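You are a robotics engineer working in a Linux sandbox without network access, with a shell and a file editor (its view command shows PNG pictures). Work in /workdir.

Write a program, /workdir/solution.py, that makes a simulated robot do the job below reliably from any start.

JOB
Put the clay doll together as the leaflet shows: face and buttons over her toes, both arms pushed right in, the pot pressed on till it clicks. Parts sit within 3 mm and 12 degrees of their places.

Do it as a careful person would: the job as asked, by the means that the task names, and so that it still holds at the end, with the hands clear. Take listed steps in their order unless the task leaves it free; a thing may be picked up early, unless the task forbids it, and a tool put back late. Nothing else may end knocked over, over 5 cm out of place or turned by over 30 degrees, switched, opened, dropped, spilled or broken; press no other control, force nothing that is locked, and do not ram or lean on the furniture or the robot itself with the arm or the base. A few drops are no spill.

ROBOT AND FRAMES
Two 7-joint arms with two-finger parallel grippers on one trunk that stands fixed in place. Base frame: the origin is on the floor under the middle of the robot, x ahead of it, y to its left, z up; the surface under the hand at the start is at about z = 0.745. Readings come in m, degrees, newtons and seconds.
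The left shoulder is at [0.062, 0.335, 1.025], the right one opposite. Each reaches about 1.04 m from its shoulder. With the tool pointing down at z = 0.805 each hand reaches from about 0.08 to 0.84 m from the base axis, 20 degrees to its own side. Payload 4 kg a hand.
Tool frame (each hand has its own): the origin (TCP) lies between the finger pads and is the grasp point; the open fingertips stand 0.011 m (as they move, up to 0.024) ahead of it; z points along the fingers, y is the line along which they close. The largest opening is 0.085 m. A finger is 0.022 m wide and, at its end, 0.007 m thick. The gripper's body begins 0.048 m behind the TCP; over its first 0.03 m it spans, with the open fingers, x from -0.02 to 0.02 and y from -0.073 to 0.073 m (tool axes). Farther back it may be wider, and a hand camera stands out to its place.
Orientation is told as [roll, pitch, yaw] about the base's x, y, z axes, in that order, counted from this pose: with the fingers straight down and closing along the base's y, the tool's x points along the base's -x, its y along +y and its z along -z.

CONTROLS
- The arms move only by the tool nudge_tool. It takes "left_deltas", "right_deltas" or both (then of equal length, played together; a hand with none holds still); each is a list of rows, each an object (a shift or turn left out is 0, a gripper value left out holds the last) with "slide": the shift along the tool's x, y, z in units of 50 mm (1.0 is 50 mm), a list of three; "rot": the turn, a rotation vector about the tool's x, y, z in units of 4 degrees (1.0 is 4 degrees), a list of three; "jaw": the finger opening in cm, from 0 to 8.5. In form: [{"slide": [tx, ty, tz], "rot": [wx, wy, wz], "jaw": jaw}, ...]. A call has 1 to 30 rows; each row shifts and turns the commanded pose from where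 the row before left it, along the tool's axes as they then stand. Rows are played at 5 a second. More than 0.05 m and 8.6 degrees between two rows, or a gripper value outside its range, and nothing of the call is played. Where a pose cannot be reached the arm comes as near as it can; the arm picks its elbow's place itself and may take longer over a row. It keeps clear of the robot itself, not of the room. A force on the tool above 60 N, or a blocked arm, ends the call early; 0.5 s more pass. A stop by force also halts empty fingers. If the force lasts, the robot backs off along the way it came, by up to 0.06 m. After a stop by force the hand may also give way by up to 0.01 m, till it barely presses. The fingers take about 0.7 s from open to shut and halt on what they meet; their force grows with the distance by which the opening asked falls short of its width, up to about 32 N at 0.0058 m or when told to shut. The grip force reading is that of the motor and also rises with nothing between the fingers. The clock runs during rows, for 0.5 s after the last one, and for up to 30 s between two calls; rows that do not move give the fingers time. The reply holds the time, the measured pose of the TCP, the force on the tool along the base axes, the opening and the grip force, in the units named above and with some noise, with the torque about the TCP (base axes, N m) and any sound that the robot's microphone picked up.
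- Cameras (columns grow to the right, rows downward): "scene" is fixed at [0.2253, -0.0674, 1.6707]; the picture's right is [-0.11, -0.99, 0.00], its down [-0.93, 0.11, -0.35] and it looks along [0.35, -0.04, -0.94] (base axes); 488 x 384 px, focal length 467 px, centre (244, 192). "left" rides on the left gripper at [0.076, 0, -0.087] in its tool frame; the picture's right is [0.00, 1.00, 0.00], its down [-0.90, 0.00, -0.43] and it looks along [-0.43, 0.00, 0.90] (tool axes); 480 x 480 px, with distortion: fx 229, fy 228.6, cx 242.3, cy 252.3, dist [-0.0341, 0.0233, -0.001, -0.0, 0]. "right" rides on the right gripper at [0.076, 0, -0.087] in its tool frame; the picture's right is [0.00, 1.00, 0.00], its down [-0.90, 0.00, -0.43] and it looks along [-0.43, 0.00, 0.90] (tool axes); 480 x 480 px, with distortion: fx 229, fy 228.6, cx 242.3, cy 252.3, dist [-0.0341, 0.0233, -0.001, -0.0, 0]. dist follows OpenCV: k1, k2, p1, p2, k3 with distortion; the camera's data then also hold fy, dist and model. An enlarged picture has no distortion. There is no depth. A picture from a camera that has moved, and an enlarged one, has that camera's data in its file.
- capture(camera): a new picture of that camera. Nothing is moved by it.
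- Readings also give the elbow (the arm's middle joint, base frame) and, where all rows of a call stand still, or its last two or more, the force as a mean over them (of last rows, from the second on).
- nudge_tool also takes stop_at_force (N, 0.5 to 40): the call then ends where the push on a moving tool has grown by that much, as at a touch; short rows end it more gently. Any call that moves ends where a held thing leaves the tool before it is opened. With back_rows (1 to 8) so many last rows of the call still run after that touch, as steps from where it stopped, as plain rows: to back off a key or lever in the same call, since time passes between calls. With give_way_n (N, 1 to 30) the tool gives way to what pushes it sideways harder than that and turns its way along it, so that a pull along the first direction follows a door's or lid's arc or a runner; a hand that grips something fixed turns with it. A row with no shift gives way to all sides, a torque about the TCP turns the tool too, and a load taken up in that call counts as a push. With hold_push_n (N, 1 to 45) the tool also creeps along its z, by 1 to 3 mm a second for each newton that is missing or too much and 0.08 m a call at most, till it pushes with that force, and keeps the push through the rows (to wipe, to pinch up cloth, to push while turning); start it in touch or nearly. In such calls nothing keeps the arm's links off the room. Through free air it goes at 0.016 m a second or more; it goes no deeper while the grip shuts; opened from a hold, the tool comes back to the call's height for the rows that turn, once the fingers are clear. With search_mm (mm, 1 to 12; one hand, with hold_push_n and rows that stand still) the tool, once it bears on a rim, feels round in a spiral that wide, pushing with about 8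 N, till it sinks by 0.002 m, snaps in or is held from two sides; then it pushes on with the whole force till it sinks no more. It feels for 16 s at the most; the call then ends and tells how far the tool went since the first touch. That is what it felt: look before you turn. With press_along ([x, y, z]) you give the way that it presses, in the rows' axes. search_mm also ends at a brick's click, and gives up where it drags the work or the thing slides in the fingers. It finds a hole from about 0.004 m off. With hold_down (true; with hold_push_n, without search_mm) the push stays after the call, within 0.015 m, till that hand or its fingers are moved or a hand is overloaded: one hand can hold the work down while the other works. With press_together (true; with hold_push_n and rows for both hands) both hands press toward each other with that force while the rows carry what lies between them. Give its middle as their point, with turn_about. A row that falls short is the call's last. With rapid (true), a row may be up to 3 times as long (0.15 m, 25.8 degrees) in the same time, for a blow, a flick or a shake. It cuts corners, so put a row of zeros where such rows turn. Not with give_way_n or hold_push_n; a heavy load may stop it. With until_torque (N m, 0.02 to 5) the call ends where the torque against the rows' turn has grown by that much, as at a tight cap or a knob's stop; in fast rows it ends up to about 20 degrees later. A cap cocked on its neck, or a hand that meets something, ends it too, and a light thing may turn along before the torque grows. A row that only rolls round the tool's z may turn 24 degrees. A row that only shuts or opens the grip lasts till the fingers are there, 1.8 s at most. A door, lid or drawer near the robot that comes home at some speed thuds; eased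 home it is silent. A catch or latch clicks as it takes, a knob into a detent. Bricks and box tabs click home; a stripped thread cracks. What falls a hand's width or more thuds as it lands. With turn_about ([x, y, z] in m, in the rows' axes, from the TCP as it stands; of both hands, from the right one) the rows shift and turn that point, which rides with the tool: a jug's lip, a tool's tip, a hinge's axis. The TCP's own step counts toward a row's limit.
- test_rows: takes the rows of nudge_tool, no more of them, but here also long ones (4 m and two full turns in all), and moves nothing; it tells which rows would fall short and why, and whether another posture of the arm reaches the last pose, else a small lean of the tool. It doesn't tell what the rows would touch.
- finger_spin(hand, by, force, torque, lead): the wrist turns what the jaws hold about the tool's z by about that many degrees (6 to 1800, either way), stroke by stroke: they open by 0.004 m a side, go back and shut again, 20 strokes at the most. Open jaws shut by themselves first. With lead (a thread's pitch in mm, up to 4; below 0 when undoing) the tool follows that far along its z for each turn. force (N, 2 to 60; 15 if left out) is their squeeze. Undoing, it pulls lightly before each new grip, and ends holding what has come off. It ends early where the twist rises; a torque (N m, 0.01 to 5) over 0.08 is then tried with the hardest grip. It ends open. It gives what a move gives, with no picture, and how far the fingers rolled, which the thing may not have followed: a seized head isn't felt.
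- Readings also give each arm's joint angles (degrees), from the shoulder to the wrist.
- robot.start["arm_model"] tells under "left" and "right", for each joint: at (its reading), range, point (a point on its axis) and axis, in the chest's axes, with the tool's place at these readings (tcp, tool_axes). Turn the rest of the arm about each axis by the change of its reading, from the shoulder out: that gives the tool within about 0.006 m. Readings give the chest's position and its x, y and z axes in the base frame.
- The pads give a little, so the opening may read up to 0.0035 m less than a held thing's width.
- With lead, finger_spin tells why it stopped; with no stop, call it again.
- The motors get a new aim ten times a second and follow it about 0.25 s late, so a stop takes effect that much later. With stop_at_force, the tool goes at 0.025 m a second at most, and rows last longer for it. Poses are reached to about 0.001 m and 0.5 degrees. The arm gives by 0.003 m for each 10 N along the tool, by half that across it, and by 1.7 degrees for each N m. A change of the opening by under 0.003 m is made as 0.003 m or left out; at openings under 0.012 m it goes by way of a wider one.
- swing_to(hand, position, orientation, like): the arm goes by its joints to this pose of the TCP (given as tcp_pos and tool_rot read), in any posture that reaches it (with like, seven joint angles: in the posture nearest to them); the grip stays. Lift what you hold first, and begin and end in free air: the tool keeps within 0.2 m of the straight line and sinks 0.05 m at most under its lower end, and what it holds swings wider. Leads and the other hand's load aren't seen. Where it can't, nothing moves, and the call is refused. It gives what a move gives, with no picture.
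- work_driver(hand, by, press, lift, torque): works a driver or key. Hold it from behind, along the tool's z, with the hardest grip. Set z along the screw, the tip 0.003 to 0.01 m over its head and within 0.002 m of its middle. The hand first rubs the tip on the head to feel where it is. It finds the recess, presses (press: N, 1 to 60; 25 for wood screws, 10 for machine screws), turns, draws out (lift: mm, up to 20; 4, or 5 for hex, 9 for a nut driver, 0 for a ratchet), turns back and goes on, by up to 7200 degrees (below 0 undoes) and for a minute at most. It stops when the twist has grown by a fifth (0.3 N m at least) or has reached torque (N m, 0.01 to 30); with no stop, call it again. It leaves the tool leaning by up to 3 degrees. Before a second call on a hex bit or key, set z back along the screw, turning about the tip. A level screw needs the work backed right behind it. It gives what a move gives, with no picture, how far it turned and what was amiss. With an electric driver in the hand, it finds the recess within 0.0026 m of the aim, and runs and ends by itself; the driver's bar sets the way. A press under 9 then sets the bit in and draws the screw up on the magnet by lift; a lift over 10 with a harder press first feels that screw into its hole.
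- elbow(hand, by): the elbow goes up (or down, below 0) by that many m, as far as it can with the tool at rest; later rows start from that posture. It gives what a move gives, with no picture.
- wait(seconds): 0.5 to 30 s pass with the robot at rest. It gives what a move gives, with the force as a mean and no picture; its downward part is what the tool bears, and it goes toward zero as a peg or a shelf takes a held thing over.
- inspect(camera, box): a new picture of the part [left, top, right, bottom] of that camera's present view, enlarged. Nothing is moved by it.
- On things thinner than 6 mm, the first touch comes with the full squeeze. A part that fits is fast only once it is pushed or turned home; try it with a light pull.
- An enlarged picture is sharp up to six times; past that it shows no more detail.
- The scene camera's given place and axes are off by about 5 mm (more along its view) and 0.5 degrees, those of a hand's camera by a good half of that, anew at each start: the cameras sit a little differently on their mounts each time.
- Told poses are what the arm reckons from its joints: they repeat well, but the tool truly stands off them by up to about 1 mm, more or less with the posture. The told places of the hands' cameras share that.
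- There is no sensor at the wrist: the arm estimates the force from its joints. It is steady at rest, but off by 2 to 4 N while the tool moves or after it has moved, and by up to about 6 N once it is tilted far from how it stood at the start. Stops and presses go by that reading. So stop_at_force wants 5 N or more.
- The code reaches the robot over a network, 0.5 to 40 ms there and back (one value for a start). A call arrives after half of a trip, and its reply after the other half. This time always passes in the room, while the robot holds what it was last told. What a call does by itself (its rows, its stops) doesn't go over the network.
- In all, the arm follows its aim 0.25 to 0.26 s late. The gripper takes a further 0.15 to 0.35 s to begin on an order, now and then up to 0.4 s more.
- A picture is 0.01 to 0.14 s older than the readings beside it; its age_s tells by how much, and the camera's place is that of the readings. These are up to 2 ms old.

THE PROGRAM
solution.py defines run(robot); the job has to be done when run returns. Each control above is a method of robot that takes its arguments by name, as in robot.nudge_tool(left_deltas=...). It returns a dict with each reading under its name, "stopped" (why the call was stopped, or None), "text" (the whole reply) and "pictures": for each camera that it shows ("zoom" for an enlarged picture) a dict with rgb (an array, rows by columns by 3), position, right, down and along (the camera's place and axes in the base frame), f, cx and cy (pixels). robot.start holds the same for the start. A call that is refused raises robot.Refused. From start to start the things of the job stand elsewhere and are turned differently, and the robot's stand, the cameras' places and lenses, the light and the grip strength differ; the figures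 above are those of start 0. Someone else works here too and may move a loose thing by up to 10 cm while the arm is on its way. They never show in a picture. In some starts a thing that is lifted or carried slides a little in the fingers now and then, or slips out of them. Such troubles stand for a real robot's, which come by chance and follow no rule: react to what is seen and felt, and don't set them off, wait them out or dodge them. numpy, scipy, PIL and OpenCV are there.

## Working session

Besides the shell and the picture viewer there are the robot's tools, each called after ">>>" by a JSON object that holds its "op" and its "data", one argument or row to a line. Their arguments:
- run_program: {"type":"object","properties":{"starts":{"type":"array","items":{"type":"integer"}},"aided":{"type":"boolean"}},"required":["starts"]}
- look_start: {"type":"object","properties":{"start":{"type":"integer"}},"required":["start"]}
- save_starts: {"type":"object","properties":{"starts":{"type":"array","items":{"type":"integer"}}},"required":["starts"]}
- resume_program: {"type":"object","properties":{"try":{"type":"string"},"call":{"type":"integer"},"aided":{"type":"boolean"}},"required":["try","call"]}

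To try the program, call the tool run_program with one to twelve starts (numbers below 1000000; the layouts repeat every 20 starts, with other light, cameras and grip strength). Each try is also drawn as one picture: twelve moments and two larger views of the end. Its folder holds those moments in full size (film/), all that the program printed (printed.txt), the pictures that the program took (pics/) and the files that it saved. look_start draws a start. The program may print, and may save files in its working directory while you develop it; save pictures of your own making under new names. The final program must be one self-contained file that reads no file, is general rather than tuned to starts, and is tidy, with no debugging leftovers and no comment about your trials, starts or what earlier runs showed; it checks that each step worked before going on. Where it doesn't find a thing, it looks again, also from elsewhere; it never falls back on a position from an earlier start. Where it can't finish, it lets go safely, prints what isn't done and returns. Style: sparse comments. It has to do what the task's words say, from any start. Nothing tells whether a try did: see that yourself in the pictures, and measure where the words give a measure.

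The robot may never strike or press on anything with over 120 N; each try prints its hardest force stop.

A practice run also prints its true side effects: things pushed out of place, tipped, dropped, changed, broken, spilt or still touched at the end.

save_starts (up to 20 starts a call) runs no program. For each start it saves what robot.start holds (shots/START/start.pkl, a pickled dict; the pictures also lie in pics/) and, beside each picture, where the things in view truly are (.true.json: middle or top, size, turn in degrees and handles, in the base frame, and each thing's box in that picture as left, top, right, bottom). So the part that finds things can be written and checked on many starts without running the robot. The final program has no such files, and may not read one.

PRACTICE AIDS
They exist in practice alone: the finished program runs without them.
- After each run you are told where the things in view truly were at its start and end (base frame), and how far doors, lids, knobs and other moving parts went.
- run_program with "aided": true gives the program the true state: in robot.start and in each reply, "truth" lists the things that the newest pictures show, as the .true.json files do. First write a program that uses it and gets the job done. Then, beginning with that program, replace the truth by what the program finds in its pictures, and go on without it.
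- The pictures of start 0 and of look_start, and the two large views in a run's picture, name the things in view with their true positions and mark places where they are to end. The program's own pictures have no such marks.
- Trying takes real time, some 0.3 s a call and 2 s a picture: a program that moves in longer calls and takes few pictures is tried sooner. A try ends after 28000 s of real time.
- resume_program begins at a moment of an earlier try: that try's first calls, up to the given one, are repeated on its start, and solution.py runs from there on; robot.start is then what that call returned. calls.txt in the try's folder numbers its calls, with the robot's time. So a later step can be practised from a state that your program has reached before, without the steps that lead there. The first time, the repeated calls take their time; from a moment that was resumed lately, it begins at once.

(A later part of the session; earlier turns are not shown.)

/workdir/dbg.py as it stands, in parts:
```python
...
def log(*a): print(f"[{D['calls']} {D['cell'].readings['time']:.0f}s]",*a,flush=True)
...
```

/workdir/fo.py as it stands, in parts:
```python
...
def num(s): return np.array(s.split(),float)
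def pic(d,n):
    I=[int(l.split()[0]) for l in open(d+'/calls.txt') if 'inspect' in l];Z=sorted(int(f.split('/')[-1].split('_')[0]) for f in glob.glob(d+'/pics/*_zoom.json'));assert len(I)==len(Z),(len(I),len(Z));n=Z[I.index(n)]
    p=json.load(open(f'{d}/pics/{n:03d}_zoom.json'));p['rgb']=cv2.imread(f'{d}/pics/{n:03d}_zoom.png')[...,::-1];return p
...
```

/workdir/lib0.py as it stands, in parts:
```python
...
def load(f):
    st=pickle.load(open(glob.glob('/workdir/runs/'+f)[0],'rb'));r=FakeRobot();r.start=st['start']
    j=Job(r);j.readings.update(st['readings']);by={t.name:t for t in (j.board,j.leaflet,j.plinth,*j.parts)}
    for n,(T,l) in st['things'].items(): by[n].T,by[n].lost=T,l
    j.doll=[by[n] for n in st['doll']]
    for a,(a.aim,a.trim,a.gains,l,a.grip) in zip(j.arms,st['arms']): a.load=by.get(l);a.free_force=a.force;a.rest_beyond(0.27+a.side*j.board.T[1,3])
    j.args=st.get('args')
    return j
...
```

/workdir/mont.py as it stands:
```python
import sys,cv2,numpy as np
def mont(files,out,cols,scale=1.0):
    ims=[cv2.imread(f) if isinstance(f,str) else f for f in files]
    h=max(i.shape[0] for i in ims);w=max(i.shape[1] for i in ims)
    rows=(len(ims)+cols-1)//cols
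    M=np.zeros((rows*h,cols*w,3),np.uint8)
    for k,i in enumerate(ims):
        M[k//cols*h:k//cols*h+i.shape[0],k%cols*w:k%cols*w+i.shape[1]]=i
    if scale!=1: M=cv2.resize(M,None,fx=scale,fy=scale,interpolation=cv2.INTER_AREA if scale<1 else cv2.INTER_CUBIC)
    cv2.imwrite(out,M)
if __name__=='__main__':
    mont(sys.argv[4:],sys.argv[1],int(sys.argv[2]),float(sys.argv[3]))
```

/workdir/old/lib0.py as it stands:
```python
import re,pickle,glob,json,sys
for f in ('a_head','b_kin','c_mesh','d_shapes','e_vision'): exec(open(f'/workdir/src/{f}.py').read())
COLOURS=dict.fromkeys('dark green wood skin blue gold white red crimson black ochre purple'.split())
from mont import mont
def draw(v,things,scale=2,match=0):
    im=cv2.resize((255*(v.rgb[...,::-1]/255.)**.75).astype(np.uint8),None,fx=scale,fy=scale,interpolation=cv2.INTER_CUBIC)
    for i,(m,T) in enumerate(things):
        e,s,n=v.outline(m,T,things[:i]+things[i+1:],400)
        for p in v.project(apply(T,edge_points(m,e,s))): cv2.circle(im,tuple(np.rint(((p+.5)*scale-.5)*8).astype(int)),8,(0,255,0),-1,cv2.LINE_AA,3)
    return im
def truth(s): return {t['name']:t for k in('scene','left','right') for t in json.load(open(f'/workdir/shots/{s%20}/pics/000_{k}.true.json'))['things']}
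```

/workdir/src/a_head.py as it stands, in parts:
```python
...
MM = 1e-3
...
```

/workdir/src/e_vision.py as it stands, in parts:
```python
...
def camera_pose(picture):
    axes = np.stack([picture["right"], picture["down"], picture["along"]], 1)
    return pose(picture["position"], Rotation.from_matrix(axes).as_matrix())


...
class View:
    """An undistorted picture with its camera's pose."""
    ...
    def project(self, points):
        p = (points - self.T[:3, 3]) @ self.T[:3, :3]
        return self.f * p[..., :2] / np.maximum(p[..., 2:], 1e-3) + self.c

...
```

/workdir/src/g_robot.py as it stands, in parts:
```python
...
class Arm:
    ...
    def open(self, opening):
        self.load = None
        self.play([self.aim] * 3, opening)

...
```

>>> {"op": "run_program", "data": {
  "starts": [123,140,141,142,143,144,149,152]
}}

```text
start 123: the program ran to its end; ended at 1243 s after 808 calls; force stops 0; side effects: none; picture: runs/044_start123/film.png
truly, at the start (base frame, m): doll skirt middle [0.628, 0.14, 0.788], turned -90.0 degrees; doll belt middle [0.523, 0.22, 0.767], turned -90.0 degrees; doll bodice middle [0.628, 0.22, 0.779], turned -90.0 degrees; doll necklace middle [0.523, 0.14, 0.766], turned -90.0 degrees; doll head middle [0.724, -0.1, 0.762], turned -81.0 degrees; head pad middle [0.523, -0.19, 0.766], turned -90.0 degrees; raised arm middle [0.628, -0.164, 0.83], turned -90.0 degrees; lowered arm middle [0.62, -0.203, 0.789], turned -90.0 degrees; doll pot middle [0.584, -0.099, 0.767], turned -134.0 degrees; doll plinth middle [0.578, 0.015, 0.835], turned -90.0 degrees; doll board middle [0.578, 0.015, 0.778], turned -90.0 degrees; orange t-shirt middle [0.721, 0.455, 0.777], its own corners (two of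 the hem, then the upper outer ends) [[0.642, 0.45, 0.746], [0.714, 0.458, 0.746], [0.77, 0.356, 0.746], [0.666, 0.532, 0.746]], the middle of its top edge [0.805, 0.432, 0.75], 20% lying open
truly, at the end (base frame, m): doll skirt middle [0.579, 0.016, 0.794], turned -89.0 degrees; doll belt middle [0.58, 0.016, 0.823], turned -89.0 degrees; doll bodice middle [0.579, 0.016, 0.843], turned -90.0 degrees; doll necklace middle [0.579, 0.016, 0.862], turned -90.0 degrees; doll head middle [0.584, 0.016, 0.883], turned -90.0 degrees; head pad middle [0.579, 0.016, 0.903], turned -90.0 degrees; raised arm middle [0.58, 0.039, 0.877], turned -93.0 degrees; lowered arm middle [0.572, -0.007, 0.834], turned -86.0 degrees; doll pot middle [0.579, 0.016, 0.92], turned -46.0 degrees; doll plinth middle [0.579, 0.016, 0.835], turned -89.0 degrees; orange t-shirt middle [0.721, 0.455, 0.777], its own corners (two of the hem, then the upper outer ends) [[0.642, 0.45, 0.746], [0.714, 0.458, 0.746], [0.77, 0.356, 0.746], [0.666, 0.532, 0.746]], the middle of its top edge [0.805, 0.432, 0.75], 20% lying open; doll board middle [0.578, 0.016, 0.778], turned -90.0 degrees
the lowered arm slipped out of the fingers. | The doll is together. 1699s cpu 204s 345MB

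start 140: the program ran to its end; ended at 1195 s after 788 calls; force stops 0; side effects: none; picture: runs/044_start140/film.png
truly, at the start (base frame, m): doll skirt middle [0.628, 0.04, 0.788], turned -90.0 degrees; doll belt middle [0.523, 0.12, 0.767], turned -90.0 degrees; doll bodice middle [0.628, 0.12, 0.779], turned -90.0 degrees; doll necklace middle [0.523, 0.04, 0.766], turned -90.0 degrees; doll head middle [0.48, -0.193, 0.772], turned 12.0 degrees; head pad middle [0.523, -0.29, 0.766], turned -90.0 degrees; raised arm middle [0.628, -0.264, 0.83], turned -90.0 degrees; lowered arm middle [0.62, -0.303, 0.789], turned -90.0 degrees; doll pot middle [0.681, -0.128, 0.767], turned -16.0 degrees; doll plinth middle [0.578, -0.085, 0.835], turned -90.0 degrees; doll board middle [0.578, -0.085, 0.778], turned -90.0 degrees
truly, at the end (base frame, m): doll skirt middle [0.58, -0.086, 0.794], turned -90.0 degrees; doll belt middle [0.581, -0.086, 0.823], turned -90.0 degrees; doll bodice middle [0.58, -0.086, 0.843], turned -90.0 degrees; doll necklace middle [0.581, -0.086, 0.862], turned -90.0 degrees; doll head middle [0.585, -0.086, 0.883], turned -90.0 degrees; head pad middle [0.581, -0.086, 0.903], turned -90.0 degrees; raised arm middle [0.582, -0.062, 0.876], turned -93.0 degrees; lowered arm middle [0.572, -0.108, 0.835], turned -88.0 degrees; doll pot middle [0.581, -0.086, 0.92], turned -16.0 degrees; orange t-shirt middle [0.721, 0.355, 0.777], its own corners (two of the hem, then the upper outer ends) [[0.642, 0.35, 0.746], [0.714, 0.358, 0.746], [0.77, 0.256, 0.746], [0.666, 0.432, 0.746]], the middle of its top edge [0.805, 0.332, 0.75], 20% lying open; doll plinth middle [0.581, -0.086, 0.835], turned -89.0 degrees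; doll board middle [0.578, -0.085, 0.778], turned -90.0 degrees
The doll is together. 1684s cpu 178s 353MB

start 141: the program ran to its end; ended at 1300 s after 865 calls; force stops 0; side effects: none; picture: runs/044_start141/film.png
truly, at the start (base frame, m): doll skirt middle [0.628, 0.09, 0.788], turned -90.0 degrees; doll belt middle [0.523, 0.17, 0.767], turned -90.0 degrees; doll bodice middle [0.628, 0.17, 0.779], turned -90.0 degrees; doll necklace middle [0.523, 0.09, 0.766], turned -90.0 degrees; doll head middle [0.727, 0.021, 0.761], turned -47.0 degrees; head pad middle [0.523, -0.24, 0.766], turned -90.0 degrees; raised arm middle [0.628, -0.214, 0.83], turned -90.0 degrees; lowered arm middle [0.62, -0.253, 0.789], turned -90.0 degrees; doll pot middle [0.647, -0.138, 0.767], turned -77.0 degrees; doll plinth middle [0.578, -0.035, 0.835], turned -90.0 degrees; doll board middle [0.578, -0.035, 0.778], turned -90.0 degrees
truly, at the end (base frame, m): doll skirt middle [0.579, -0.035, 0.794], turned -94.0 degrees; doll belt middle [0.579, -0.035, 0.823], turned -94.0 degrees; doll bodice middle [0.579, -0.035, 0.843], turned -94.0 degrees; doll necklace middle [0.579, -0.035, 0.862], turned -94.0 degrees; doll head middle [0.584, -0.036, 0.883], turned -94.0 degrees; raised arm middle [0.582, -0.012, 0.876], turned -96.0 degrees; lowered arm middle [0.57, -0.057, 0.835], turned -94.0 degrees; doll pot middle [0.579, -0.035, 0.92], turned -18.0 degrees; orange t-shirt middle [0.721, 0.405, 0.777], its own corners (two of the hem, then the upper outer ends) [[0.642, 0.4, 0.746], [0.714, 0.408, 0.746], [0.77, 0.306, 0.746], [0.666, 0.482, 0.746]], the middle of its top edge [0.805, 0.382, 0.75], 20% lying open; doll plinth middle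 [0.579, -0.035, 0.835], turned -92.0 degrees; doll board middle [0.578, -0.035, 0.778], turned -90.0 degrees
not right home: raised arm. | The doll is together. 1896s cpu 191s 357MB

start 142: the program ran to its end; ended at 1150 s after 764 calls; force stops 0; side effects: none; picture: runs/044_start142/film.png
truly, at the start (base frame, m): doll skirt middle [0.678, 0.14, 0.788], turned -90.0 degrees; doll belt middle [0.573, 0.22, 0.767], turned -90.0 degrees; doll bodice middle [0.678, 0.22, 0.779], turned -90.0 degrees; doll necklace middle [0.573, 0.14, 0.766], turned -90.0 degrees; doll head middle [0.623, -0.103, 0.772], turned -19.0 degrees; head pad middle [0.573, -0.19, 0.766], turned -90.0 degrees; raised arm middle [0.678, -0.164, 0.83], turned -90.0 degrees; lowered arm middle [0.67, -0.203, 0.789], turned -90.0 degrees; doll pot middle [0.709, -0.031, 0.767], turned -13.0 degrees; doll plinth middle [0.628, 0.015, 0.835], turned -90.0 degrees; doll board middle [0.628, 0.015, 0.778], turned -90.0 degrees
truly, at the end (base frame, m): doll skirt middle [0.629, 0.017, 0.794], turned -90.0 degrees; doll belt middle [0.629, 0.017, 0.823], turned -90.0 degrees; doll bodice middle [0.628, 0.017, 0.843], turned -90.0 degrees; doll necklace middle [0.629, 0.017, 0.862], turned -90.0 degrees; doll head middle [0.633, 0.017, 0.883], turned -90.0 degrees; head pad middle [0.629, 0.017, 0.903], turned -90.0 degrees; raised arm middle [0.63, 0.04, 0.876], turned -92.0 degrees; lowered arm middle [0.62, -0.005, 0.835], turned -93.0 degrees; doll pot middle [0.629, 0.017, 0.92], turned -17.0 degrees; doll plinth middle [0.629, 0.017, 0.835], turned -90.0 degrees; doll board middle [0.628, 0.015, 0.778], turned -90.0 degrees; orange t-shirt middle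 [0.771, 0.455, 0.777], its own corners (two of the hem, then the upper outer ends) [[0.692, 0.45, 0.746], [0.764, 0.458, 0.746], [0.82, 0.356, 0.746], [0.716, 0.532, 0.746]], the middle of its top edge [0.855, 0.432, 0.75], 20% lying open
The doll is together. 1568s cpu 180s 355MB

start 143: the program ran to its end; ended at 1175 s after 712 calls; force stops 1, the hardest at 132 N; side effects: dl plinth tipped; picture: runs/044_start143/film.png
truly, at the start (base frame, m): doll skirt middle [0.628, 0.14, 0.788], turned -90.0 degrees; doll belt middle [0.523, 0.22, 0.767], turned -90.0 degrees; doll bodice middle [0.628, 0.22, 0.779], turned -90.0 degrees; doll necklace middle [0.523, 0.14, 0.766], turned -90.0 degrees; doll head middle [0.724, -0.1, 0.762], turned -81.0 degrees; head pad middle [0.523, -0.19, 0.766], turned -90.0 degrees; raised arm middle [0.628, -0.164, 0.83], turned -90.0 degrees; lowered arm middle [0.62, -0.203, 0.789], turned -90.0 degrees; doll pot middle [0.584, -0.099, 0.767], turned -134.0 degrees; doll plinth middle [0.578, 0.015, 0.835], turned -90.0 degrees; doll board middle [0.578, 0.015, 0.778], turned -90.0 degrees; doll leaflet middle [0.847, 0.015, 0.878], turned -89.0 degrees
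truly, at the end (base frame, m): doll skirt middle [0.616, 0.036, 0.789], turned -116.0 degrees; doll belt middle [0.644, 0.03, 0.784], turned -116.0 degrees; doll bodice middle [0.663, 0.026, 0.78], turned -113.0 degrees; doll necklace middle [0.682, 0.022, 0.777], turned -114.0 degrees; doll head middle [0.702, 0.021, 0.771], turned -117.0 degrees; head pad middle [0.721, 0.013, 0.769], turned -116.0 degrees; raised arm middle [0.701, 0.042, 0.803], turned -92.0 degrees; lowered arm middle [0.62, -0.203, 0.789], turned -90.0 degrees; doll pot middle [0.737, 0.009, 0.767], turned 165.0 degrees; doll plinth middle [0.655, 0.028, 0.782], turned -116.0 degrees; orange t-shirt middle [0.721, 0.455, 0.777], its own corners (two of the hem, then the upper outer ends) [[0.642, 0.45, 0.746], [0.714, 0.458, 0.746], [0.77, 0.356, 0.746], [0.666, 0.532, 0.746]], the middle of its top edge [0.805, 0.432, 0.75], 20% lying open; doll board middle [0.578, 0.015, 0.778], turned -90.0 degrees
the raised arm's peg won't go in. | the doll isn't where it was. | the doll isn't where it was. | the doll isn't where it was. | the doll isn't where it was. | the doll isn't where it was. | the doll isn't where it was. | the doll isn't where it was. | the doll isn't where it was. | the doll isn't where it was. | the doll isn't where it was. | Not done: raised arm, lowered arm (the doll isn't where it was). 1960s cpu 242s 406MB

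start 144: the program ran to its end; ended at 1143 s after 771 calls; force stops 0; side effects: none; picture: runs/044_start144/film.png
truly, at the start (base frame, m): doll skirt middle [0.578, 0.09, 0.788], turned -90.0 degrees; doll belt middle [0.473, 0.17, 0.767], turned -90.0 degrees; doll bodice middle [0.578, 0.17, 0.779], turned -90.0 degrees; doll necklace middle [0.473, 0.09, 0.766], turned -90.0 degrees; doll head middle [0.635, -0.11, 0.772], turned 95.0 degrees; head pad middle [0.473, -0.24, 0.766], turned -90.0 degrees; raised arm middle [0.578, -0.214, 0.83], turned -90.0 degrees; lowered arm middle [0.57, -0.253, 0.789], turned -90.0 degrees; doll pot middle [0.514, -0.132, 0.767], turned -101.0 degrees; doll plinth middle [0.528, -0.035, 0.835], turned -90.0 degrees; doll board middle [0.528, -0.035, 0.778], turned -90.0 degrees; doll leaflet middle [0.801, 0.032, 0.878], turned -95.0 degrees; orange t-shirt middle [0.671, 0.405, 0.777], its own corners (two of the hem, then the upper outer ends) [[0.592, 0.4, 0.746], [0.664, 0.408, 0.746], [0.72, 0.306, 0.746], [0.616, 0.482, 0.746]], the middle of its top edge [0.755, 0.382, 0.75], 20% lying open
truly, at the end (base frame, m): doll skirt middle [0.528, -0.037, 0.794], turned -91.0 degrees; doll belt middle [0.528, -0.037, 0.823], turned -93.0 degrees; doll bodice middle [0.528, -0.037, 0.843], turned -93.0 degrees; doll necklace middle [0.528, -0.037, 0.862], turned -93.0 degrees; doll head middle [0.533, -0.037, 0.883], turned -93.0 degrees; head pad middle [0.528, -0.037, 0.903], turned -91.0 degrees; raised arm middle [0.53, -0.015, 0.877], turned -96.0 degrees; lowered arm middle [0.52, -0.059, 0.835], turned -89.0 degrees; doll pot middle [0.528, -0.037, 0.92], turned -107.0 degrees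; orange t-shirt middle [0.671, 0.405, 0.777], its own corners (two of the hem, then the upper outer ends) [[0.592, 0.4, 0.746], [0.664, 0.408, 0.746], [0.72, 0.306, 0.746], [0.616, 0.482, 0.746]], the middle of its top edge [0.755, 0.382, 0.75], 20% lying open; doll plinth middle [0.528, -0.037, 0.835], turned -91.0 degrees; doll board middle [0.528, -0.035, 0.778], turned -90.0 degrees
The doll is together. 1614s cpu 183s 359MB

start 149: the program ran to its end; ended at 1264 s after 828 calls; force stops 0; side effects: none; picture: runs/044_start149/film.png
truly, at the start (base frame, m): doll skirt middle [0.628, 0.14, 0.788], turned -90.0 degrees; doll belt middle [0.523, 0.22, 0.767], turned -90.0 degrees; doll bodice middle [0.628, 0.22, 0.779], turned -90.0 degrees; doll necklace middle [0.523, 0.14, 0.766], turned -90.0 degrees; doll head middle [0.693, 0.02, 0.772], turned 86.0 degrees; head pad middle [0.523, -0.19, 0.766], turned -90.0 degrees; raised arm middle [0.628, -0.164, 0.83], turned -90.0 degrees; lowered arm middle [0.62, -0.203, 0.789], turned -90.0 degrees; doll pot middle [0.654, -0.115, 0.767], turned -36.0 degrees; doll plinth middle [0.578, 0.015, 0.835], turned -90.0 degrees; doll board middle [0.578, 0.015, 0.778], turned -90.0 degrees
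truly, at the end (base frame, m): doll skirt middle [0.577, 0.016, 0.794], turned -89.0 degrees; doll belt middle [0.577, 0.016, 0.823], turned -89.0 degrees; doll bodice middle [0.577, 0.017, 0.843], turned -90.0 degrees; doll necklace middle [0.577, 0.017, 0.862], turned -90.0 degrees; doll head middle [0.582, 0.017, 0.883], turned -90.0 degrees; raised arm middle [0.579, 0.04, 0.876], turned -92.0 degrees; lowered arm middle [0.57, -0.006, 0.835], turned -86.0 degrees; doll pot middle [0.577, 0.016, 0.92], turned -66.0 degrees; doll plinth middle [0.577, 0.016, 0.835], turned -90.0 degrees; orange t-shirt middle [0.721, 0.455, 0.777], its own corners (two of the hem, then the upper outer ends) [[0.642, 0.45, 0.746], [0.714, 0.458, 0.746], [0.77, 0.356, 0.746], [0.666, 0.532, 0.746]], the middle of its top edge [0.805, 0.432, 0.75], 20% lying open; doll board middle [0.578, 0.015, 0.778], turned -90.0 degrees
not right home: raised arm. | The doll is together. 1801s cpu 189s 344MB

start 152: the program ran to its end; ended at 1270 s after 839 calls; force stops 0; side effects: none; picture: runs/044_start152/film.png
truly, at the start (base frame, m): doll skirt middle [0.628, 0.04, 0.788], turned -90.0 degrees; doll belt middle [0.523, 0.12, 0.767], turned -90.0 degrees; doll bodice middle [0.628, 0.12, 0.779], turned -90.0 degrees; doll necklace middle [0.523, 0.04, 0.766], turned -90.0 degrees; doll head middle [0.666, -0.023, 0.772], turned 99.0 degrees; head pad middle [0.523, -0.29, 0.766], turned -90.0 degrees; raised arm middle [0.628, -0.264, 0.83], turned -90.0 degrees; lowered arm middle [0.62, -0.303, 0.789], turned -90.0 degrees; doll pot middle [0.629, -0.218, 0.767], turned 105.0 degrees; doll plinth middle [0.578, -0.085, 0.835], turned -90.0 degrees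; doll board middle [0.578, -0.085, 0.778], turned -90.0 degrees
truly, at the end (base frame, m): doll skirt middle [0.577, -0.084, 0.794], turned -90.0 degrees; doll belt middle [0.577, -0.084, 0.823], turned -90.0 degrees; doll bodice middle [0.576, -0.084, 0.843], turned -90.0 degrees; doll necklace middle [0.576, -0.084, 0.862], turned -90.0 degrees; doll head middle [0.581, -0.084, 0.883], turned -90.0 degrees; head pad middle [0.576, -0.084, 0.903], turned -91.0 degrees; raised arm middle [0.578, -0.062, 0.877], turned -93.0 degrees; lowered arm middle [0.569, -0.106, 0.834], turned -89.0 degrees; doll pot middle [0.577, -0.084, 0.92], turned -84.0 degrees; orange t-shirt middle [0.721, 0.355, 0.777], its own corners (two of the hem, then the upper outer ends) [[0.642, 0.35, 0.746], [0.714, 0.358, 0.746], [0.77, 0.256, 0.746], [0.666, 0.432, 0.746]], the middle of its top edge [0.805, 0.332, 0.75], 20% lying open; doll plinth middle [0.577, -0.084, 0.835], turned -90.0 degrees; doll board middle [0.578, -0.085, 0.778], turned -90.0 degrees
not right home: raised arm. | The doll is together. 1802s cpu 193s 351MB
```

```bash
cd /workdir; grep -n "TROUBLE\|  ! \|SAVED\|>>>\|TAKEN" runs/044_start143/log.txt | cut -c1-230 | head -40
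```

```text
22:[57 77s] >>> FIND
29:[65 92s] >>> FIND
37:[74 116s] === SAVED survey
91:[147 217s] === SAVED skirt
138:[212 311s] === SAVED belt
184:[276 404s] === SAVED bodice
234:[344 507s] === SAVED necklace
278:[411 611s] === SAVED head
317:[468 699s] === SAVED pad
349:[520 779s]   ! nudge_tool {'heard': 'snap'}
358:[530 802s] === SAVED pot
406:[616 938s] TAKEN OFF True
407:[618 942s] TROUBLE in carry_out : the raised arm's peg won't go in
414:[627 966s] TROUBLE in carry_out : the doll isn't where it was
417:[629 973s] >>> FIND_DOLL
420:[636 980s] TROUBLE in find_doll : the doll isn't where it was
423:[637 992s] >>> FIND_DOLL
426:[644 998s] TROUBLE in find_doll : the doll isn't where it was
429:[645 1010s] >>> FIND_DOLL
432:[652 1017s] TROUBLE in find_doll : the doll isn't where it was
435:[653 1029s] >>> FIND_DOLL
438:[660 1036s] TROUBLE in find_doll : the doll isn't where it was
441:[661 1048s] >>> FIND_DOLL
444:[668 1055s] TROUBLE in find_doll : the doll isn't where it was
447:[669 1068s] >>> FIND_DOLL
450:[676 1074s] TROUBLE in find_doll : the doll isn't where it was
453:[677 1086s] >>> FIND_DOLL
456:[684 1093s] TROUBLE in find_doll : the doll isn't where it was
459:[685 1106s] >>> FIND_DOLL
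462:[692 1112s] TROUBLE in find_doll : the doll isn't where it was
465:[693 1125s] >>> FIND_DOLL
468:[700 1131s] TROUBLE in find_doll : the doll isn't where it was
471:[701 1144s] >>> FIND_DOLL
474:[708 1151s] TROUBLE in find_doll : the doll isn't where it was
477:[709 1164s] >>> PUT_DOWN
478:[710 1169s]   ! nudge_tool {'stopped': 'stopped in row 18 (left hand): the force on the tool passed its limit at 132 N (the readings are from after the stop); the commanded pose is now the measured one'}
479:[710 1169s] TROUBLE in play : the raised arm slipped out of the fingers
```

```bash
cd /workdir && sed -n '358,420p;474,490p' runs/044_start143/log.txt | sed -E 's/ +/ /g; s/\[ /[/g; s/ \]/]/g' | cut -c1-200; ls runs/044_start143 | grep -E '^d0(5[3-9]|6[0-3])' | tr '\n' ' '
```

```text
[530 802s] === SAVED pot
[530 802s] GRASP raised arm left az -86 tilt 34 axis [-1. 0. -0.04] centre in tool [21.79 -0.96 10.24]
[535 829s] travel left [627.76 -121.76 855.56] az -86 tilt 34 cam 0.6 [10. 62. -42. 62. 10. 44. 59.] [2. -2. 7. 1. -9. -1. 5.] [0.]
[536 829s] present 0.83 0.43 raised arm [629.69 -171.22 804.62] [-1.88 0.05 0.03] 
[538 831s] present 0.84 0.55 raised arm [629.48 -171. 804.71] [-1.88 0.05 0.03] 
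[543 837s] shut 0.0079 [-2.7 -0.8 0.1]
[554 845s] present 0.87 0.68 raised arm [630.53 -155.91 806.45] [0.25 -0.18 -0.02] 
[556 852s] travel left [450. 285.64 1040.] az -75 tilt 20 cam 0.3 [-50. 16. -53. 99. -7. 66. 77.] [16. -4. 22. 1. -8. 1. 8.] [0.]
[557 858s] travel right [467.44 31.4 920.79] az 0 tilt 45 cam -0.7 [44. 33. -25. 111. 82. 53. 54.] [-6. 3. -10. -0. 3. 6. -1.] [0.24]
[558 858s] present 0.85 0.89 plinth [578.1 14.13 754.96] [-0. -0.05 -0.34] 
[560 862s] travel left [543.8 124.89 871.42] az -86 tilt 32 cam 0.5 [-23. 47. -47. 98. 2. 37. 79.] [6. -4. 12. 1. -16. 1. 14.] [0.]
[561 862s] shift [0.86 0.65 1.61]
[565 862s] present 0.76 0.71 raised arm [545.49 94.06 848.52] [0.04 0.41 -0.19] 
[565 862s] REL [-33.74 62.77 -1.61] [0.2 0.51 0.71] doll 0.0 
[565 862s] present 0.81 0.71 raised arm [545.43 94.18 848.58] [0.18 0.61 0.51] 
[571 872s] present 0.85 0.69 raised arm [578.67 45.45 850.08] [0.01 -0.2 0.17] 
[571 872s] REL [-0.43 14.3 -0.01] [0.09 -0.35 0.63] doll 0.5 
[571 872s] present 0.78 0.69 raised arm [578.67 45.31 849.73] [0.04 -0.2 0.26] 
[575 877s] out 12.6 push 0.7 miss [0.4 -0. 0.2] 0.4 F [-2.1 -0.8 -0.2] 
[576 878s] out 11.9 push 1.2 miss [0.4 -0. 0.3] 0.4 F [-1.4 -0.4 -0.6] 
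[577 879s] out 10.9 push 0.8 miss [-0.8 0. 0.1] 0.4 F [-1.2 -0.8 -0.8] 
[578 880s] out 10.0 push 0.9 miss [-0.6 0. 0.1] 0.4 F [-1.6 -0.6 -0.3] 
[579 880s] out 9.8 push 3.1 miss [0.1 -0. 0.] 0.4 F [-3.2 1.6 1.8] 
[580 881s] out 8.5 push 3.6 miss [0.5 -0. 0.9] 0.4 F [-2.1 2.1 0.9] 
[585 897s] travel right [578.63 -32.07 862.2] az 90 tilt 72 cam -1.0 [-13. 63. -23. 91. -68. 58. -35.] [-5. 3. -9. -1. 8. -6. -4.] [0.]
[586 897s] shift [0.55 -0.83 -0.88]
[592 906s] braced 0.0238 [0.1 -0.2 2.] [-1.4 -0.4 1.5]
[593 906s] present 0.92 0.61 raised arm [580.17 39.21 851.45] [-0.51 -0.5 -0.91] 
[594 906s] gain -0.0 push 2.5 [0.2 -0.1 -0.2] [0.3 -0.1 0.1] 7.9 23.8 
[595 907s] gain 0.1 push 4.5 [0.1 -0.1 -0.2] [0.3 0. 0.] 7.9 23.8 
[596 908s] gain 0.1 push 6.6 [0.4 -0.2 -0.1] [0.4 -0.1 0.1] 7.9 23.8 
[597 910s] gain -0.1 push 8.6~ [0.4 -0.1 -0.6] [0.7 -0.2 0.2] 7.9 23.8 
[598 911s] gain 0.1 push 9.5~ [0.4 -0.4 -0.6] [0.6 -0.3 0.2] 7.9 23.8 
[599 913s] gain 0.6 push 10.0~ [-0.2 -0.4 -0.3] [0.7 0.2 0.1] 7.9 23.8 
[600 915s] gain 0.7 push 11.0~ [0.1 -0.6 -0.2] [0.8 0.2 0.1] 7.9 23.8 
[601 917s] gain 1.5 push 12.0~ [-0.1 -1.1 0.8] [1.1 0.5 0.1] 7.9 23.8 
[602 918s] gain 1.8 push 12.2~ [-0. -1.4 0.9] [1.2 0.5 0.] 7.9 23.8 
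[603 920s] gain 1.9 push 12.6~ [-0. -1.5 0.8] [1.1 0.4 0.] 7.9 23.8 
[604 922s] gain 2.1 push 12.0~ [0.1 -1.8 0.9] [1.1 0.3 0.] 7.9 23.8 
[605 924s] gain 2.2 push 12.9~ [0.2 -2. 0.8] [1.1 0.2 -0.1] 7.9 23.8 
[606 925s] gain 2.3 push 13.1~ [-0.2 -2.2 0.7] [0.8 0.1 -0.1] 7.9 23.8 
[607 927s] gain 2.6 push 13.4~ [-0.1 -2.6 0.8] [0.7 -0. -0.1] 7.9 23.8 
[608 929s] gain 2.8 push 14.7~ [0. -2.9 0.7] [0.7 -0.1 -0.2] 7.9 23.8 
[612 931s] present 0.84 0.52 raised arm [584.52 38.14 852.3] [3.45 -3.94 7.46] 
[613 931s] shift [1.52 -0.3 0.45]
[614 935s] l move 6 [576. 71.9 874.6] off [-2.11 -6.86 0.96] 0.7 F [0.6 -12.2 0.2] w 0.0079
[615 935s] shift [-0.03 4. 1.37]
[616 938s] l move 1 [575.5 73.3 874.5] off [-2.63 -8.3 0.86] 0.8 F [1.1 -13.2 -0.7] w 0.0079
[616 938s] TAKEN OFF True
[618 942s] TROUBLE in carry_out : the raised arm's peg won't go in
Trying again: the raised arm's peg won't go in.
[621 951s] travel right [450. -270. 1040.] az 75 tilt 20 cam 0.3 [-39. 13. -39. 100. -12. 66. 80.] [7. -1. 8. 0. -2. 0. 2.] [0.]
[623 957s] travel left [450. 285.64 1040.] az -75 tilt 20 cam 0.3 [-48. 15. -48. 99. -9. 66. 79.] [13. -3. 18. 1. -6. 1. 6.] [0.]
[625 958s] present 0.76 0.55 raised arm [463.92 267.29 1013.83] [15.54 -5.91 33.69] 
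[626 966s] travel right [506.01 31.29 893.38] az 0 tilt 55 cam -0.8 [41. 44. -31. 113. 102. 66. 37.] [1. -0. 2. -0. -1. -1. 0.] [0.36]
[627 966s] ABSENT 0.01 0.00 plinth [578.38 14.45 753.71] [-0.02 -0.05 0.97] 
[627 966s] TROUBLE in carry_out : the doll isn't where it was
Trying again: the doll isn't where it was.
[629 973s] travel right [450. -270. 1040.] az 75 tilt 20 cam 0.3 [-38. 13. -38. 100. -13. 66. 81.] [6. -1. 7. 0. -2. 0. 2.] [0.]
[629 973s] >>> FIND_DOLL
[633 980s] travel right [637.25 12.78 899.9] az 15 tilt 25 cam -0.4 [14. 47. -39. 79. 54. 48. 125.] [0. -0. 1. -0. -1. -1. 1.] [0.]
[636 980s] ABSENT 0.06 0.00 plinth [761.51 42.11 754.14] [-0.02 -0.05 -1.1] 
[636 980s] TROUBLE in find_doll : the doll isn't where it was
[708 1151s] TROUBLE in find_doll : the doll isn't where it was
Not done: raised arm, lowered arm (the doll isn't where it was).
[709 1164s] travel right [450. -270. 1040.] az 75 tilt 20 cam 0.3 [-39. 13. -39. 100. -12. 65. 80.] [7. -1. 8. 0. -2. 1. 2.] [0.]
[709 1164s] >>> PUT_DOWN
[710 1169s] ! nudge_tool {'stopped': 'stopped in row 18 (left hand): the force on the tool passed its limit at 132 N (the readings are from after the stop); the commanded pose is now the measured one'
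[710 1169s] TROUBLE in play : the raised arm slipped out of the fingers
[711 1173s] travel left [450. 285.64 1040.] az -75 tilt 20 cam 0.3 [-46. 14. -45. 100. -10. 66. 81.] [12. -2. 15. 0. -5. 1. 4.] [0.]
d0530_103_pot.jpg d0536_104_raised_arm.jpg d0538_105_raised_arm.jpg d0554_106_raised_arm.jpg d0558_107_plinth.jpg d0565_108_raised_arm.jpg d0565_109_rel.jpg d0565_110_raised_arm.jpg d0571_111_raised_arm.jpg d0571_112_rel.jpg d0571_113_raised_arm.jpg d0593_114_raised_arm.jpg d0612_115_raised_arm.jpg d0625_116_raised_arm.jpg d0627_117_plinth.jpg d0636_118_plinth.jpg 
```

```bash
cd /workdir; grep -E "^ *(709|710|711) " runs/044_start143/calls.txt | cut -c1-400; ls runs/044_start143/film; cat src/b_kin.py | sed -n 55,76p; python3 mont.py /tmp/a.png 3 0.75 runs/044_start143/d0612_115_raised_arm.jpg runs/044_start143/d0627_117_plinth.jpg runs/044_start143/d0636_118_plinth.jpg
```

```text
709 1163.8 s nudge_tool
710 1168.9 s nudge_tool
711 1173.0 s nudge_tool
00_0s.png
01_54s.png
02_106s.png
03_179s.png
04_258s.png
05_404s.png
06_558s.png
07_820s.png
08_958s.png
09_1029s.png
10_1086s.png
11_1175s.png
        return ((np.maximum(0, [30, 30, 30, 15, 40, 20, 40] - margins) ** 2).sum(1) / 400
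                + 60 * np.maximum(0, self.points[1, 2] + 0.15 - elbow[:, 2]) ** 2
                + 60 * np.maximum(0, 0.2 - self.side * elbow[:, 1]) ** 2
                + 40 * np.maximum(0, -self.side * wrist[:, 1]) ** 2
                + 400 * np.maximum(0, 0.27 - wrist[:, 0]) ** 2)

    def postures(self, goals):
        """The easiest posture for each goal, and its strain; that is infinite where the goal is out of reach."""
        n, m = len(goals), len(EASY_POSTURES)
        q, reached = self.solve(np.repeat(goals, m, 0), np.tile(EASY_POSTURES, (n, 1)))
        strain = np.where(reached, self.strain(q), np.inf).reshape(n, m)
        return q.reshape(n, m, 7)[np.arange(n), strain.argmin(1)], strain.min(1)

    def sweep(self, first, last):
        """The tool's poses while the joints go evenly from one posture to another."""
        R, p, _, _ = self.forward(np.linspace(first, last, int(np.abs(last - first).sum() / 0.04) + 2))
        poses = [pose(p[0], R[0])]
        for T in map(pose, p, R):
            distance, angle = gap(poses[-1], T)
            if distance > 0.02 or angle > 5:
                poses.append(T)
        return poses[1:]
```

View /tmp/a.png

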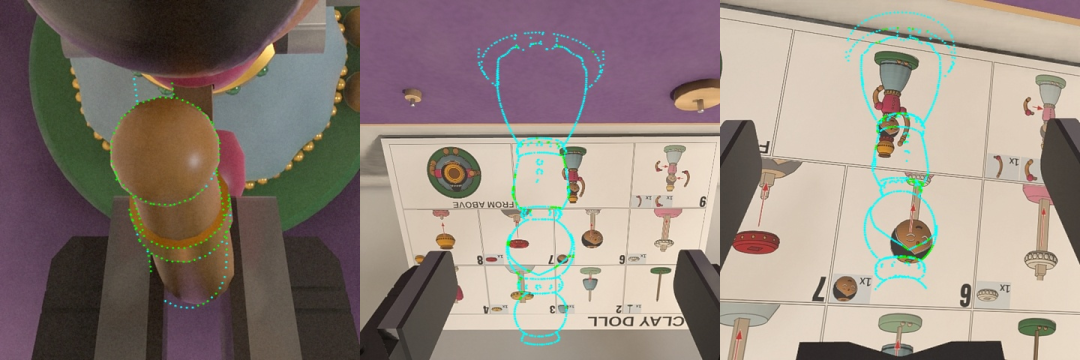

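```bash
cd /workdir && python3 mont.py /tmp/a.png 2 0.7 runs/044_start143/film/09_1029s.png runs/044_start143/film/11_1175s.png; python3 -c "
import cv2;print(cv2.imread('/tmp/a.png').shape)"
```

```text
(280, 896, 3)
```

View /tmp/a.png

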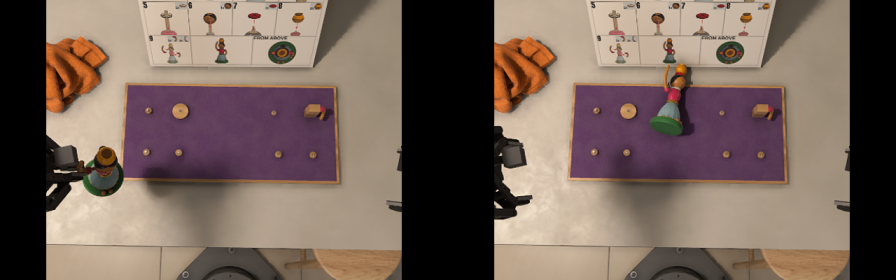

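```bash
cd /workdir; for s in 141 149 152 140 142 144 123; do echo "== $s"; grep -B1 -E "SEAT (raised|lowered)" runs/044_start$s/log.txt | grep SEAT | sed -E 's/ +/ /g; s/\[ /[/g; s/ \]/]/g; s/SEAT //; s/ [0-9]+s\]/]/' | tr '\n' ' '; echo; awk '/gain/{l=$0;g=1;next} g{print l;g=0}' runs/044_start$s/log.txt | sed -E 's/ +/ /g; s/\[ /[/g; s/ \]/]/g' | cut -c1-90; done
```

```text
== 141
[637] raised arm False [6.7 0.62 3.05] [730] lowered arm True [0.55 0.32 1.55] [798] raised arm False [1.35 1.86 4.34] [801] lowered arm True [0.07 0.62 3.93] [861] raised arm True [0.3 1.21 2.72] [864] lowered arm True [0.27 0.41 2.61] 
[621 950s] gain 3.4 push 14.1 [0.4 -3. 0.7] [0.7 0.5 0.] 8.1 23.5 
[712 1084s] gain 9.5 push 16.7 [0.7 -1.4 -0.2] [1.1 8.1 0.1] 23.5 13.5 
[780 1173s] gain 12.4 push 35.6 [0.4 -9.5 0.3] [0.9 2.9 -0.1] 8.1 0.0 
Trying again: not right home: raised arm.
[844 1261s] gain 5.8 push 28.6 [-0. -2.2 -0.6] [1. 3.6 0.1] 8.1 0.0 
== 149
[612] raised arm False [6.81 0.65 3.6] [702] lowered arm True [0.65 0.4 1.72] [760] raised arm False [1.24 1.62 4.6] [763] lowered arm True [0.28 0.38 3.56] [822] raised arm True [0.54 1.09 5.32] [825] lowered arm True [0.17 0.34 3.36] 
[596 928s] gain 3.2 push 15.6~ [0.5 -3. 0.5] [0.9 0.2 0.] 8.1 23.5 
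[685 1057s] gain 9.9 push 14.3 [0.8 -1. 0.] [0.3 8.9 0.3] 23.5 13.2 
[742 1136s] gain 10.3 push 29.5 [0.5 -7.7 -0.1] [0.9 2.6 -0.1] 8.1 0.0 
Trying again: not right home: raised arm.
[805 1222s] gain 6.3 push 28.9 [0.9 -2.8 -0.2] [1.6 3.5 -0.3] 8.1 0.0 
== 152
[618] raised arm False [5.95 1.11 6.7] [711] lowered arm False [6.55 0.71 4.13] [775] raised arm False [1.41 1.76 5.1] [778] lowered arm True [0.14 0.38 1.94] [835] raised arm True [1.19 2.11 4.95] [838] lowered arm True [-0.1 0.33 2.16] 
[602 919s] gain 5.0 push 14.4 [0.6 -5. 0.6] [0.2 -0.1 -0.4] 8.0 23.7 
[693 1058s] gain 4.1 push 14.7 [0.8 -1. -0.2] [0.6 3.2 -0.2] 23.7 13.6 
[757 1143s] gain 17.3 push 28.3 [0.6 -8.3 0.1] [0.8 9. 0.2] 8.0 0.0 
Trying again: not right home: raised arm.
[818 1229s] gain 6.1 push 28.9 [0.1 -2.6 -0.1] [1. 3.5 -0.3] 8.0 0.0 
== 140
[626] raised arm False [6.97 0.68 1.6] [722] lowered arm True [0.65 0.48 2.07] [784] raised arm True [0.11 0.16 0.7] [787] lowered arm True [0.77 0.54 2.84] 
[610 932s] gain 3.0 push 14.3~ [0.9 -2.6 0.2] [0.8 0.4 -0.1] 8.0 23.5 
[704 1070s] gain 9.3 push 16.1 [0.8 -1.2 0.1] [0.1 8.1 0.1] 23.5 13.7 
[766 1154s] gain 12.7 push 31.3 [0.3 -10. -0.8] [0.4 2.7 -0.2] 8.0 0.0 
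== 142
[609] raised arm False [2.54 0.61 2.45] [700] lowered arm False [3.67 0.87 1.55] [759] raised arm True [0.5 1.59 2.32] [762] lowered arm True [0.29 0.49 1.36] 
[592 895s] gain 6.7 push 12.1 [0.4 -5.6 0.3] [0.9 1.1 0.4] 7.9 23.6 
[682 1030s] gain 6.7 push 14.3 [1.1 -0.8 0.] [0.6 5.9 -0.1] 23.6 13.7 
[742 1111s] gain 11.4 push 34.2 [0.7 -4.1 -0.] [1.6 7.3 0.] 7.9 0.0 
== 144
[624] raised arm False [5.27 0.55 2.65] [712] lowered arm False [3.59 0.4 3.44] [767] raised arm True [0.68 0.57 5.79] [770] lowered arm True [0.31 0.32 3.05] 
[608 901s] gain 5.0 push 14.4 [0.5 -5. 0.1] [0.1 0. -0.2] 8.0 23.6 
[696 1031s] gain 5.7 push 14.5 [1. -0.9 0.] [1.2 4.8 0.1] 23.6 13.2 
[750 1105s] gain 13.8 push 28.5 [-0.2 -7.3 -0.1] [1.8 6.4 -0.2] 8.4 0.0 
== 123
[622] raised arm False [5.3 0.52 4.5] [642] lowered arm False [3.18 2.41 0.71] [740] lowered arm False [6.66 1.42 3.9] [802] raised arm True [1.01 1.76 2.99] [805] lowered arm True [0.21 0.93 7.09] 
[606 919s] gain 5.5 push 14.0 [1. -4.8 1.] [1. 0.7 -0.2] 8.1 23.7 
Trying again: the lowered arm slipped out of the fingers.
[723 1118s] gain 3.7 push 14.1 [0.7 -0.9 -0.1] [0.7 2.8 -0.2] 23.7 12.9 
[784 1200s] gain 17.3 push 28.2 [0.8 -7.3 -0.1] [0.6 10. 0.3] 8.1 0.0 
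```

```bash
cd /workdir && for f in 044_start152 044_start140 040_start80 040_start81 040_start82; do echo == $f; grep -B3 "SEAT raised" runs/$f/log.txt | tail -4 | sed -E 's/ +/ /g; s/\[ /[/g; s/ \]/]/g' | cut -c1-120; done; grep -h "SEAT raised" runs/03[6-8]*/log.txt runs/040*/log.txt | grep True | sed -E 's/.*True \[ *//; s/ +/ /g' | cut -d' ' -f1 | tr '\n' ' '; python3 mont.py /tmp/a.png 3 0.8 $(ls runs/044_start152/d0775*raised* runs/044_start140/d0784*raised*) $(ls runs/040_start80/d*raised* | tail -1)
```

```text
== 044_start152
[833 1260s] travel right [512.64 -57.78 925.9] az 0 tilt 45 cam -0.7 [18. 33. -43. 119. 94. 54. 54.] [8. -3. 11. 0. -2. 
[834 1260s] present 0.83 0.93 plinth [576.57 -83.57 754.55] [0.08 0.01 -0.11] 
[835 1260s] present 0.84 0.71 raised arm [574.05 -65.9 849.02] [2.77 3.55 -1.82] 
[835 1260s] SEAT raised arm True [1.19 2.11 4.95]
== 044_start140
[782 1186s] travel right [517. -59.63 925.06] az 0 tilt 45 cam -0.7 [19. 32. -41. 119. 94. 52. 53.] [6. -2. 9. 0. -1. -5
[783 1186s] present 0.43 0.92 plinth [580.03 -85.66 755.13] [0.02 0. 0.11] 
[784 1186s] present 0.83 0.81 raised arm [579.98 -68.9 848.85] [0.28 0.43 -0.01] 
[784 1186s] SEAT raised arm True [0.11 0.16 0.7]
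== 040_start80
[761 1151s] travel right [516.13 -58.45 924.99] az 0 tilt 45 cam -0.7 [20. 32. -40. 119. 95. 52. 53.] [6. -2. 9. -0. -2.
[762 1151s] present 0.91 0.94 plinth [580.64 -84.82 754.12] [-0.07 0.03 -0.92] TRUE d[0.68 0.27 -0.88] yaw -1.0 tilt 0
[763 1151s] present 0.79 0.86 raised arm [579.55 -67.3 848.49] [1.31 2.07 -0.56] TRUE d[-0.41 0.18 -1.32] yaw 1.0 tilt 2
[763 1151s] SEAT raised arm True [0.62 1.62 2.42]
== 040_start81
[774 1175s] travel right [507.77 -12.69 912.22] az 0 tilt 55 cam -0.8 [31. 41. -38. 119. 105. 68. 38.] [6. -3. 9. 0. -1.
[775 1175s] present 0.81 0.93 plinth [581.4 -39.04 754.16] [-0.02 0.03 1.56] TRUE d[0.44 -2.01 -0.84] yaw 2.0 tilt 0
[776 1175s] present 0.81 0.75 raised arm [580.82 -22.44 848.08] [0.29 1.39 1.73] TRUE d[-0.7 -2.45 -0.82] yaw -1.0 tilt 
[776 1175s] SEAT raised arm True [0.17 0.59 1.39]
== 040_start82
[796 1224s] travel left [555.54 42.93 912.74] az 0 tilt 55 cam -0.8 [24. 41. -37. 118. 110. 63. 40.] [7. -3. 11. 0. -1. 
[797 1224s] present 0.89 0.92 plinth [627.38 16.69 753.79] [0.05 -0.01 -0.34] TRUE d[0.37 0.62 -1.21] yaw 0.0 tilt 0
[798 1224s] present 0.88 0.77 raised arm [627.22 33.15 847.45] [0.18 1.52 -2.22] TRUE d[-0.83 0.15 -1.46] yaw -3.0 tilt 
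[798 1224s] SEAT raised arm True [0.08 0.37 1.64]
0.97 0.06 0.2 0.25 0.63 0.46 1.12 0.11 0.57 0.24 0.83 0.01 0.19 0.19 0.45 0.46 -0.19 0.29 0.28 0.16 0.62 0.17 0.08 0.36 0.37 0.35 0.34 
```

View /tmp/a.png

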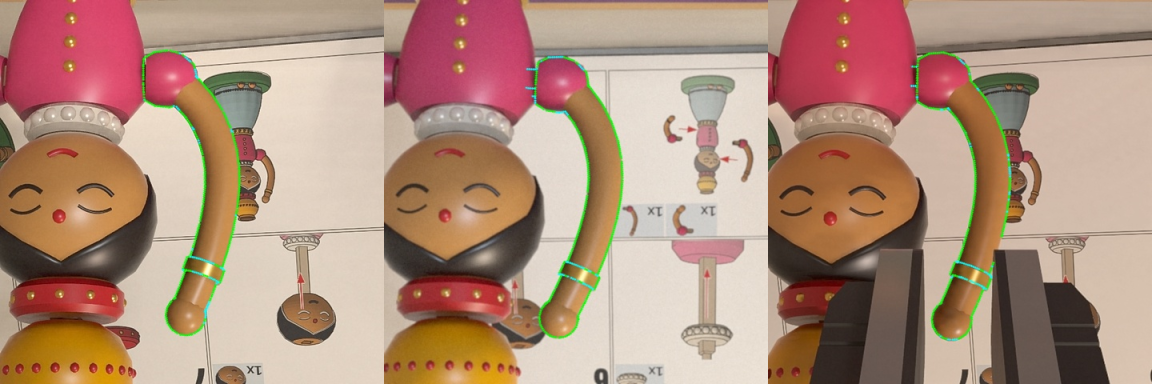

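```bash
cd /workdir && cat > t3.py <<'EOF'
exec(open('fo.py').read())
ims=[]
for d,c in (('152',775),('152',835),('149',760),('141',798),('140',784),('123',802)):
    d='runs/044_start'+d;q=pic(d,c)
    m=re.search(rf"\[{c} \d+s\] present \S+ \S+ raised arm \[(.*?)\]",open(d+'/log.txt').read())
    j=load(d[5:]+'/state_*.pkl');a=j.arms[1] if q['position'][1]<1 and 'right' in re.findall(r'travel (\w+)',open(d+'/log.txt').read()[:m.start()])[-1] else j.arms[0]
    v=View(q,camera_pose(q)@a.trim);x,y=v.project(num(m[1])*MM).astype(int)
    ims.append(cv2.resize(v.rgb[max(y-45,0):y+45,x-45:x+45,::-1],None,fx=3.5,fy=3.5,interpolation=cv2.INTER_CUBIC));print(v.f/np.linalg.norm(v.T[:3,3]-num(m[1])*MM)/1000*3.5,'px/mm')
mont(ims,'/tmp/a.png',3)
EOF
./py t3.py
```

```text
17.85249508871568 px/mm
17.908620149449654 px/mm
17.910337374392686 px/mm
16.323715073786456 px/mm
17.921485696486528 px/mm
18.02715054831705 px/mm
```

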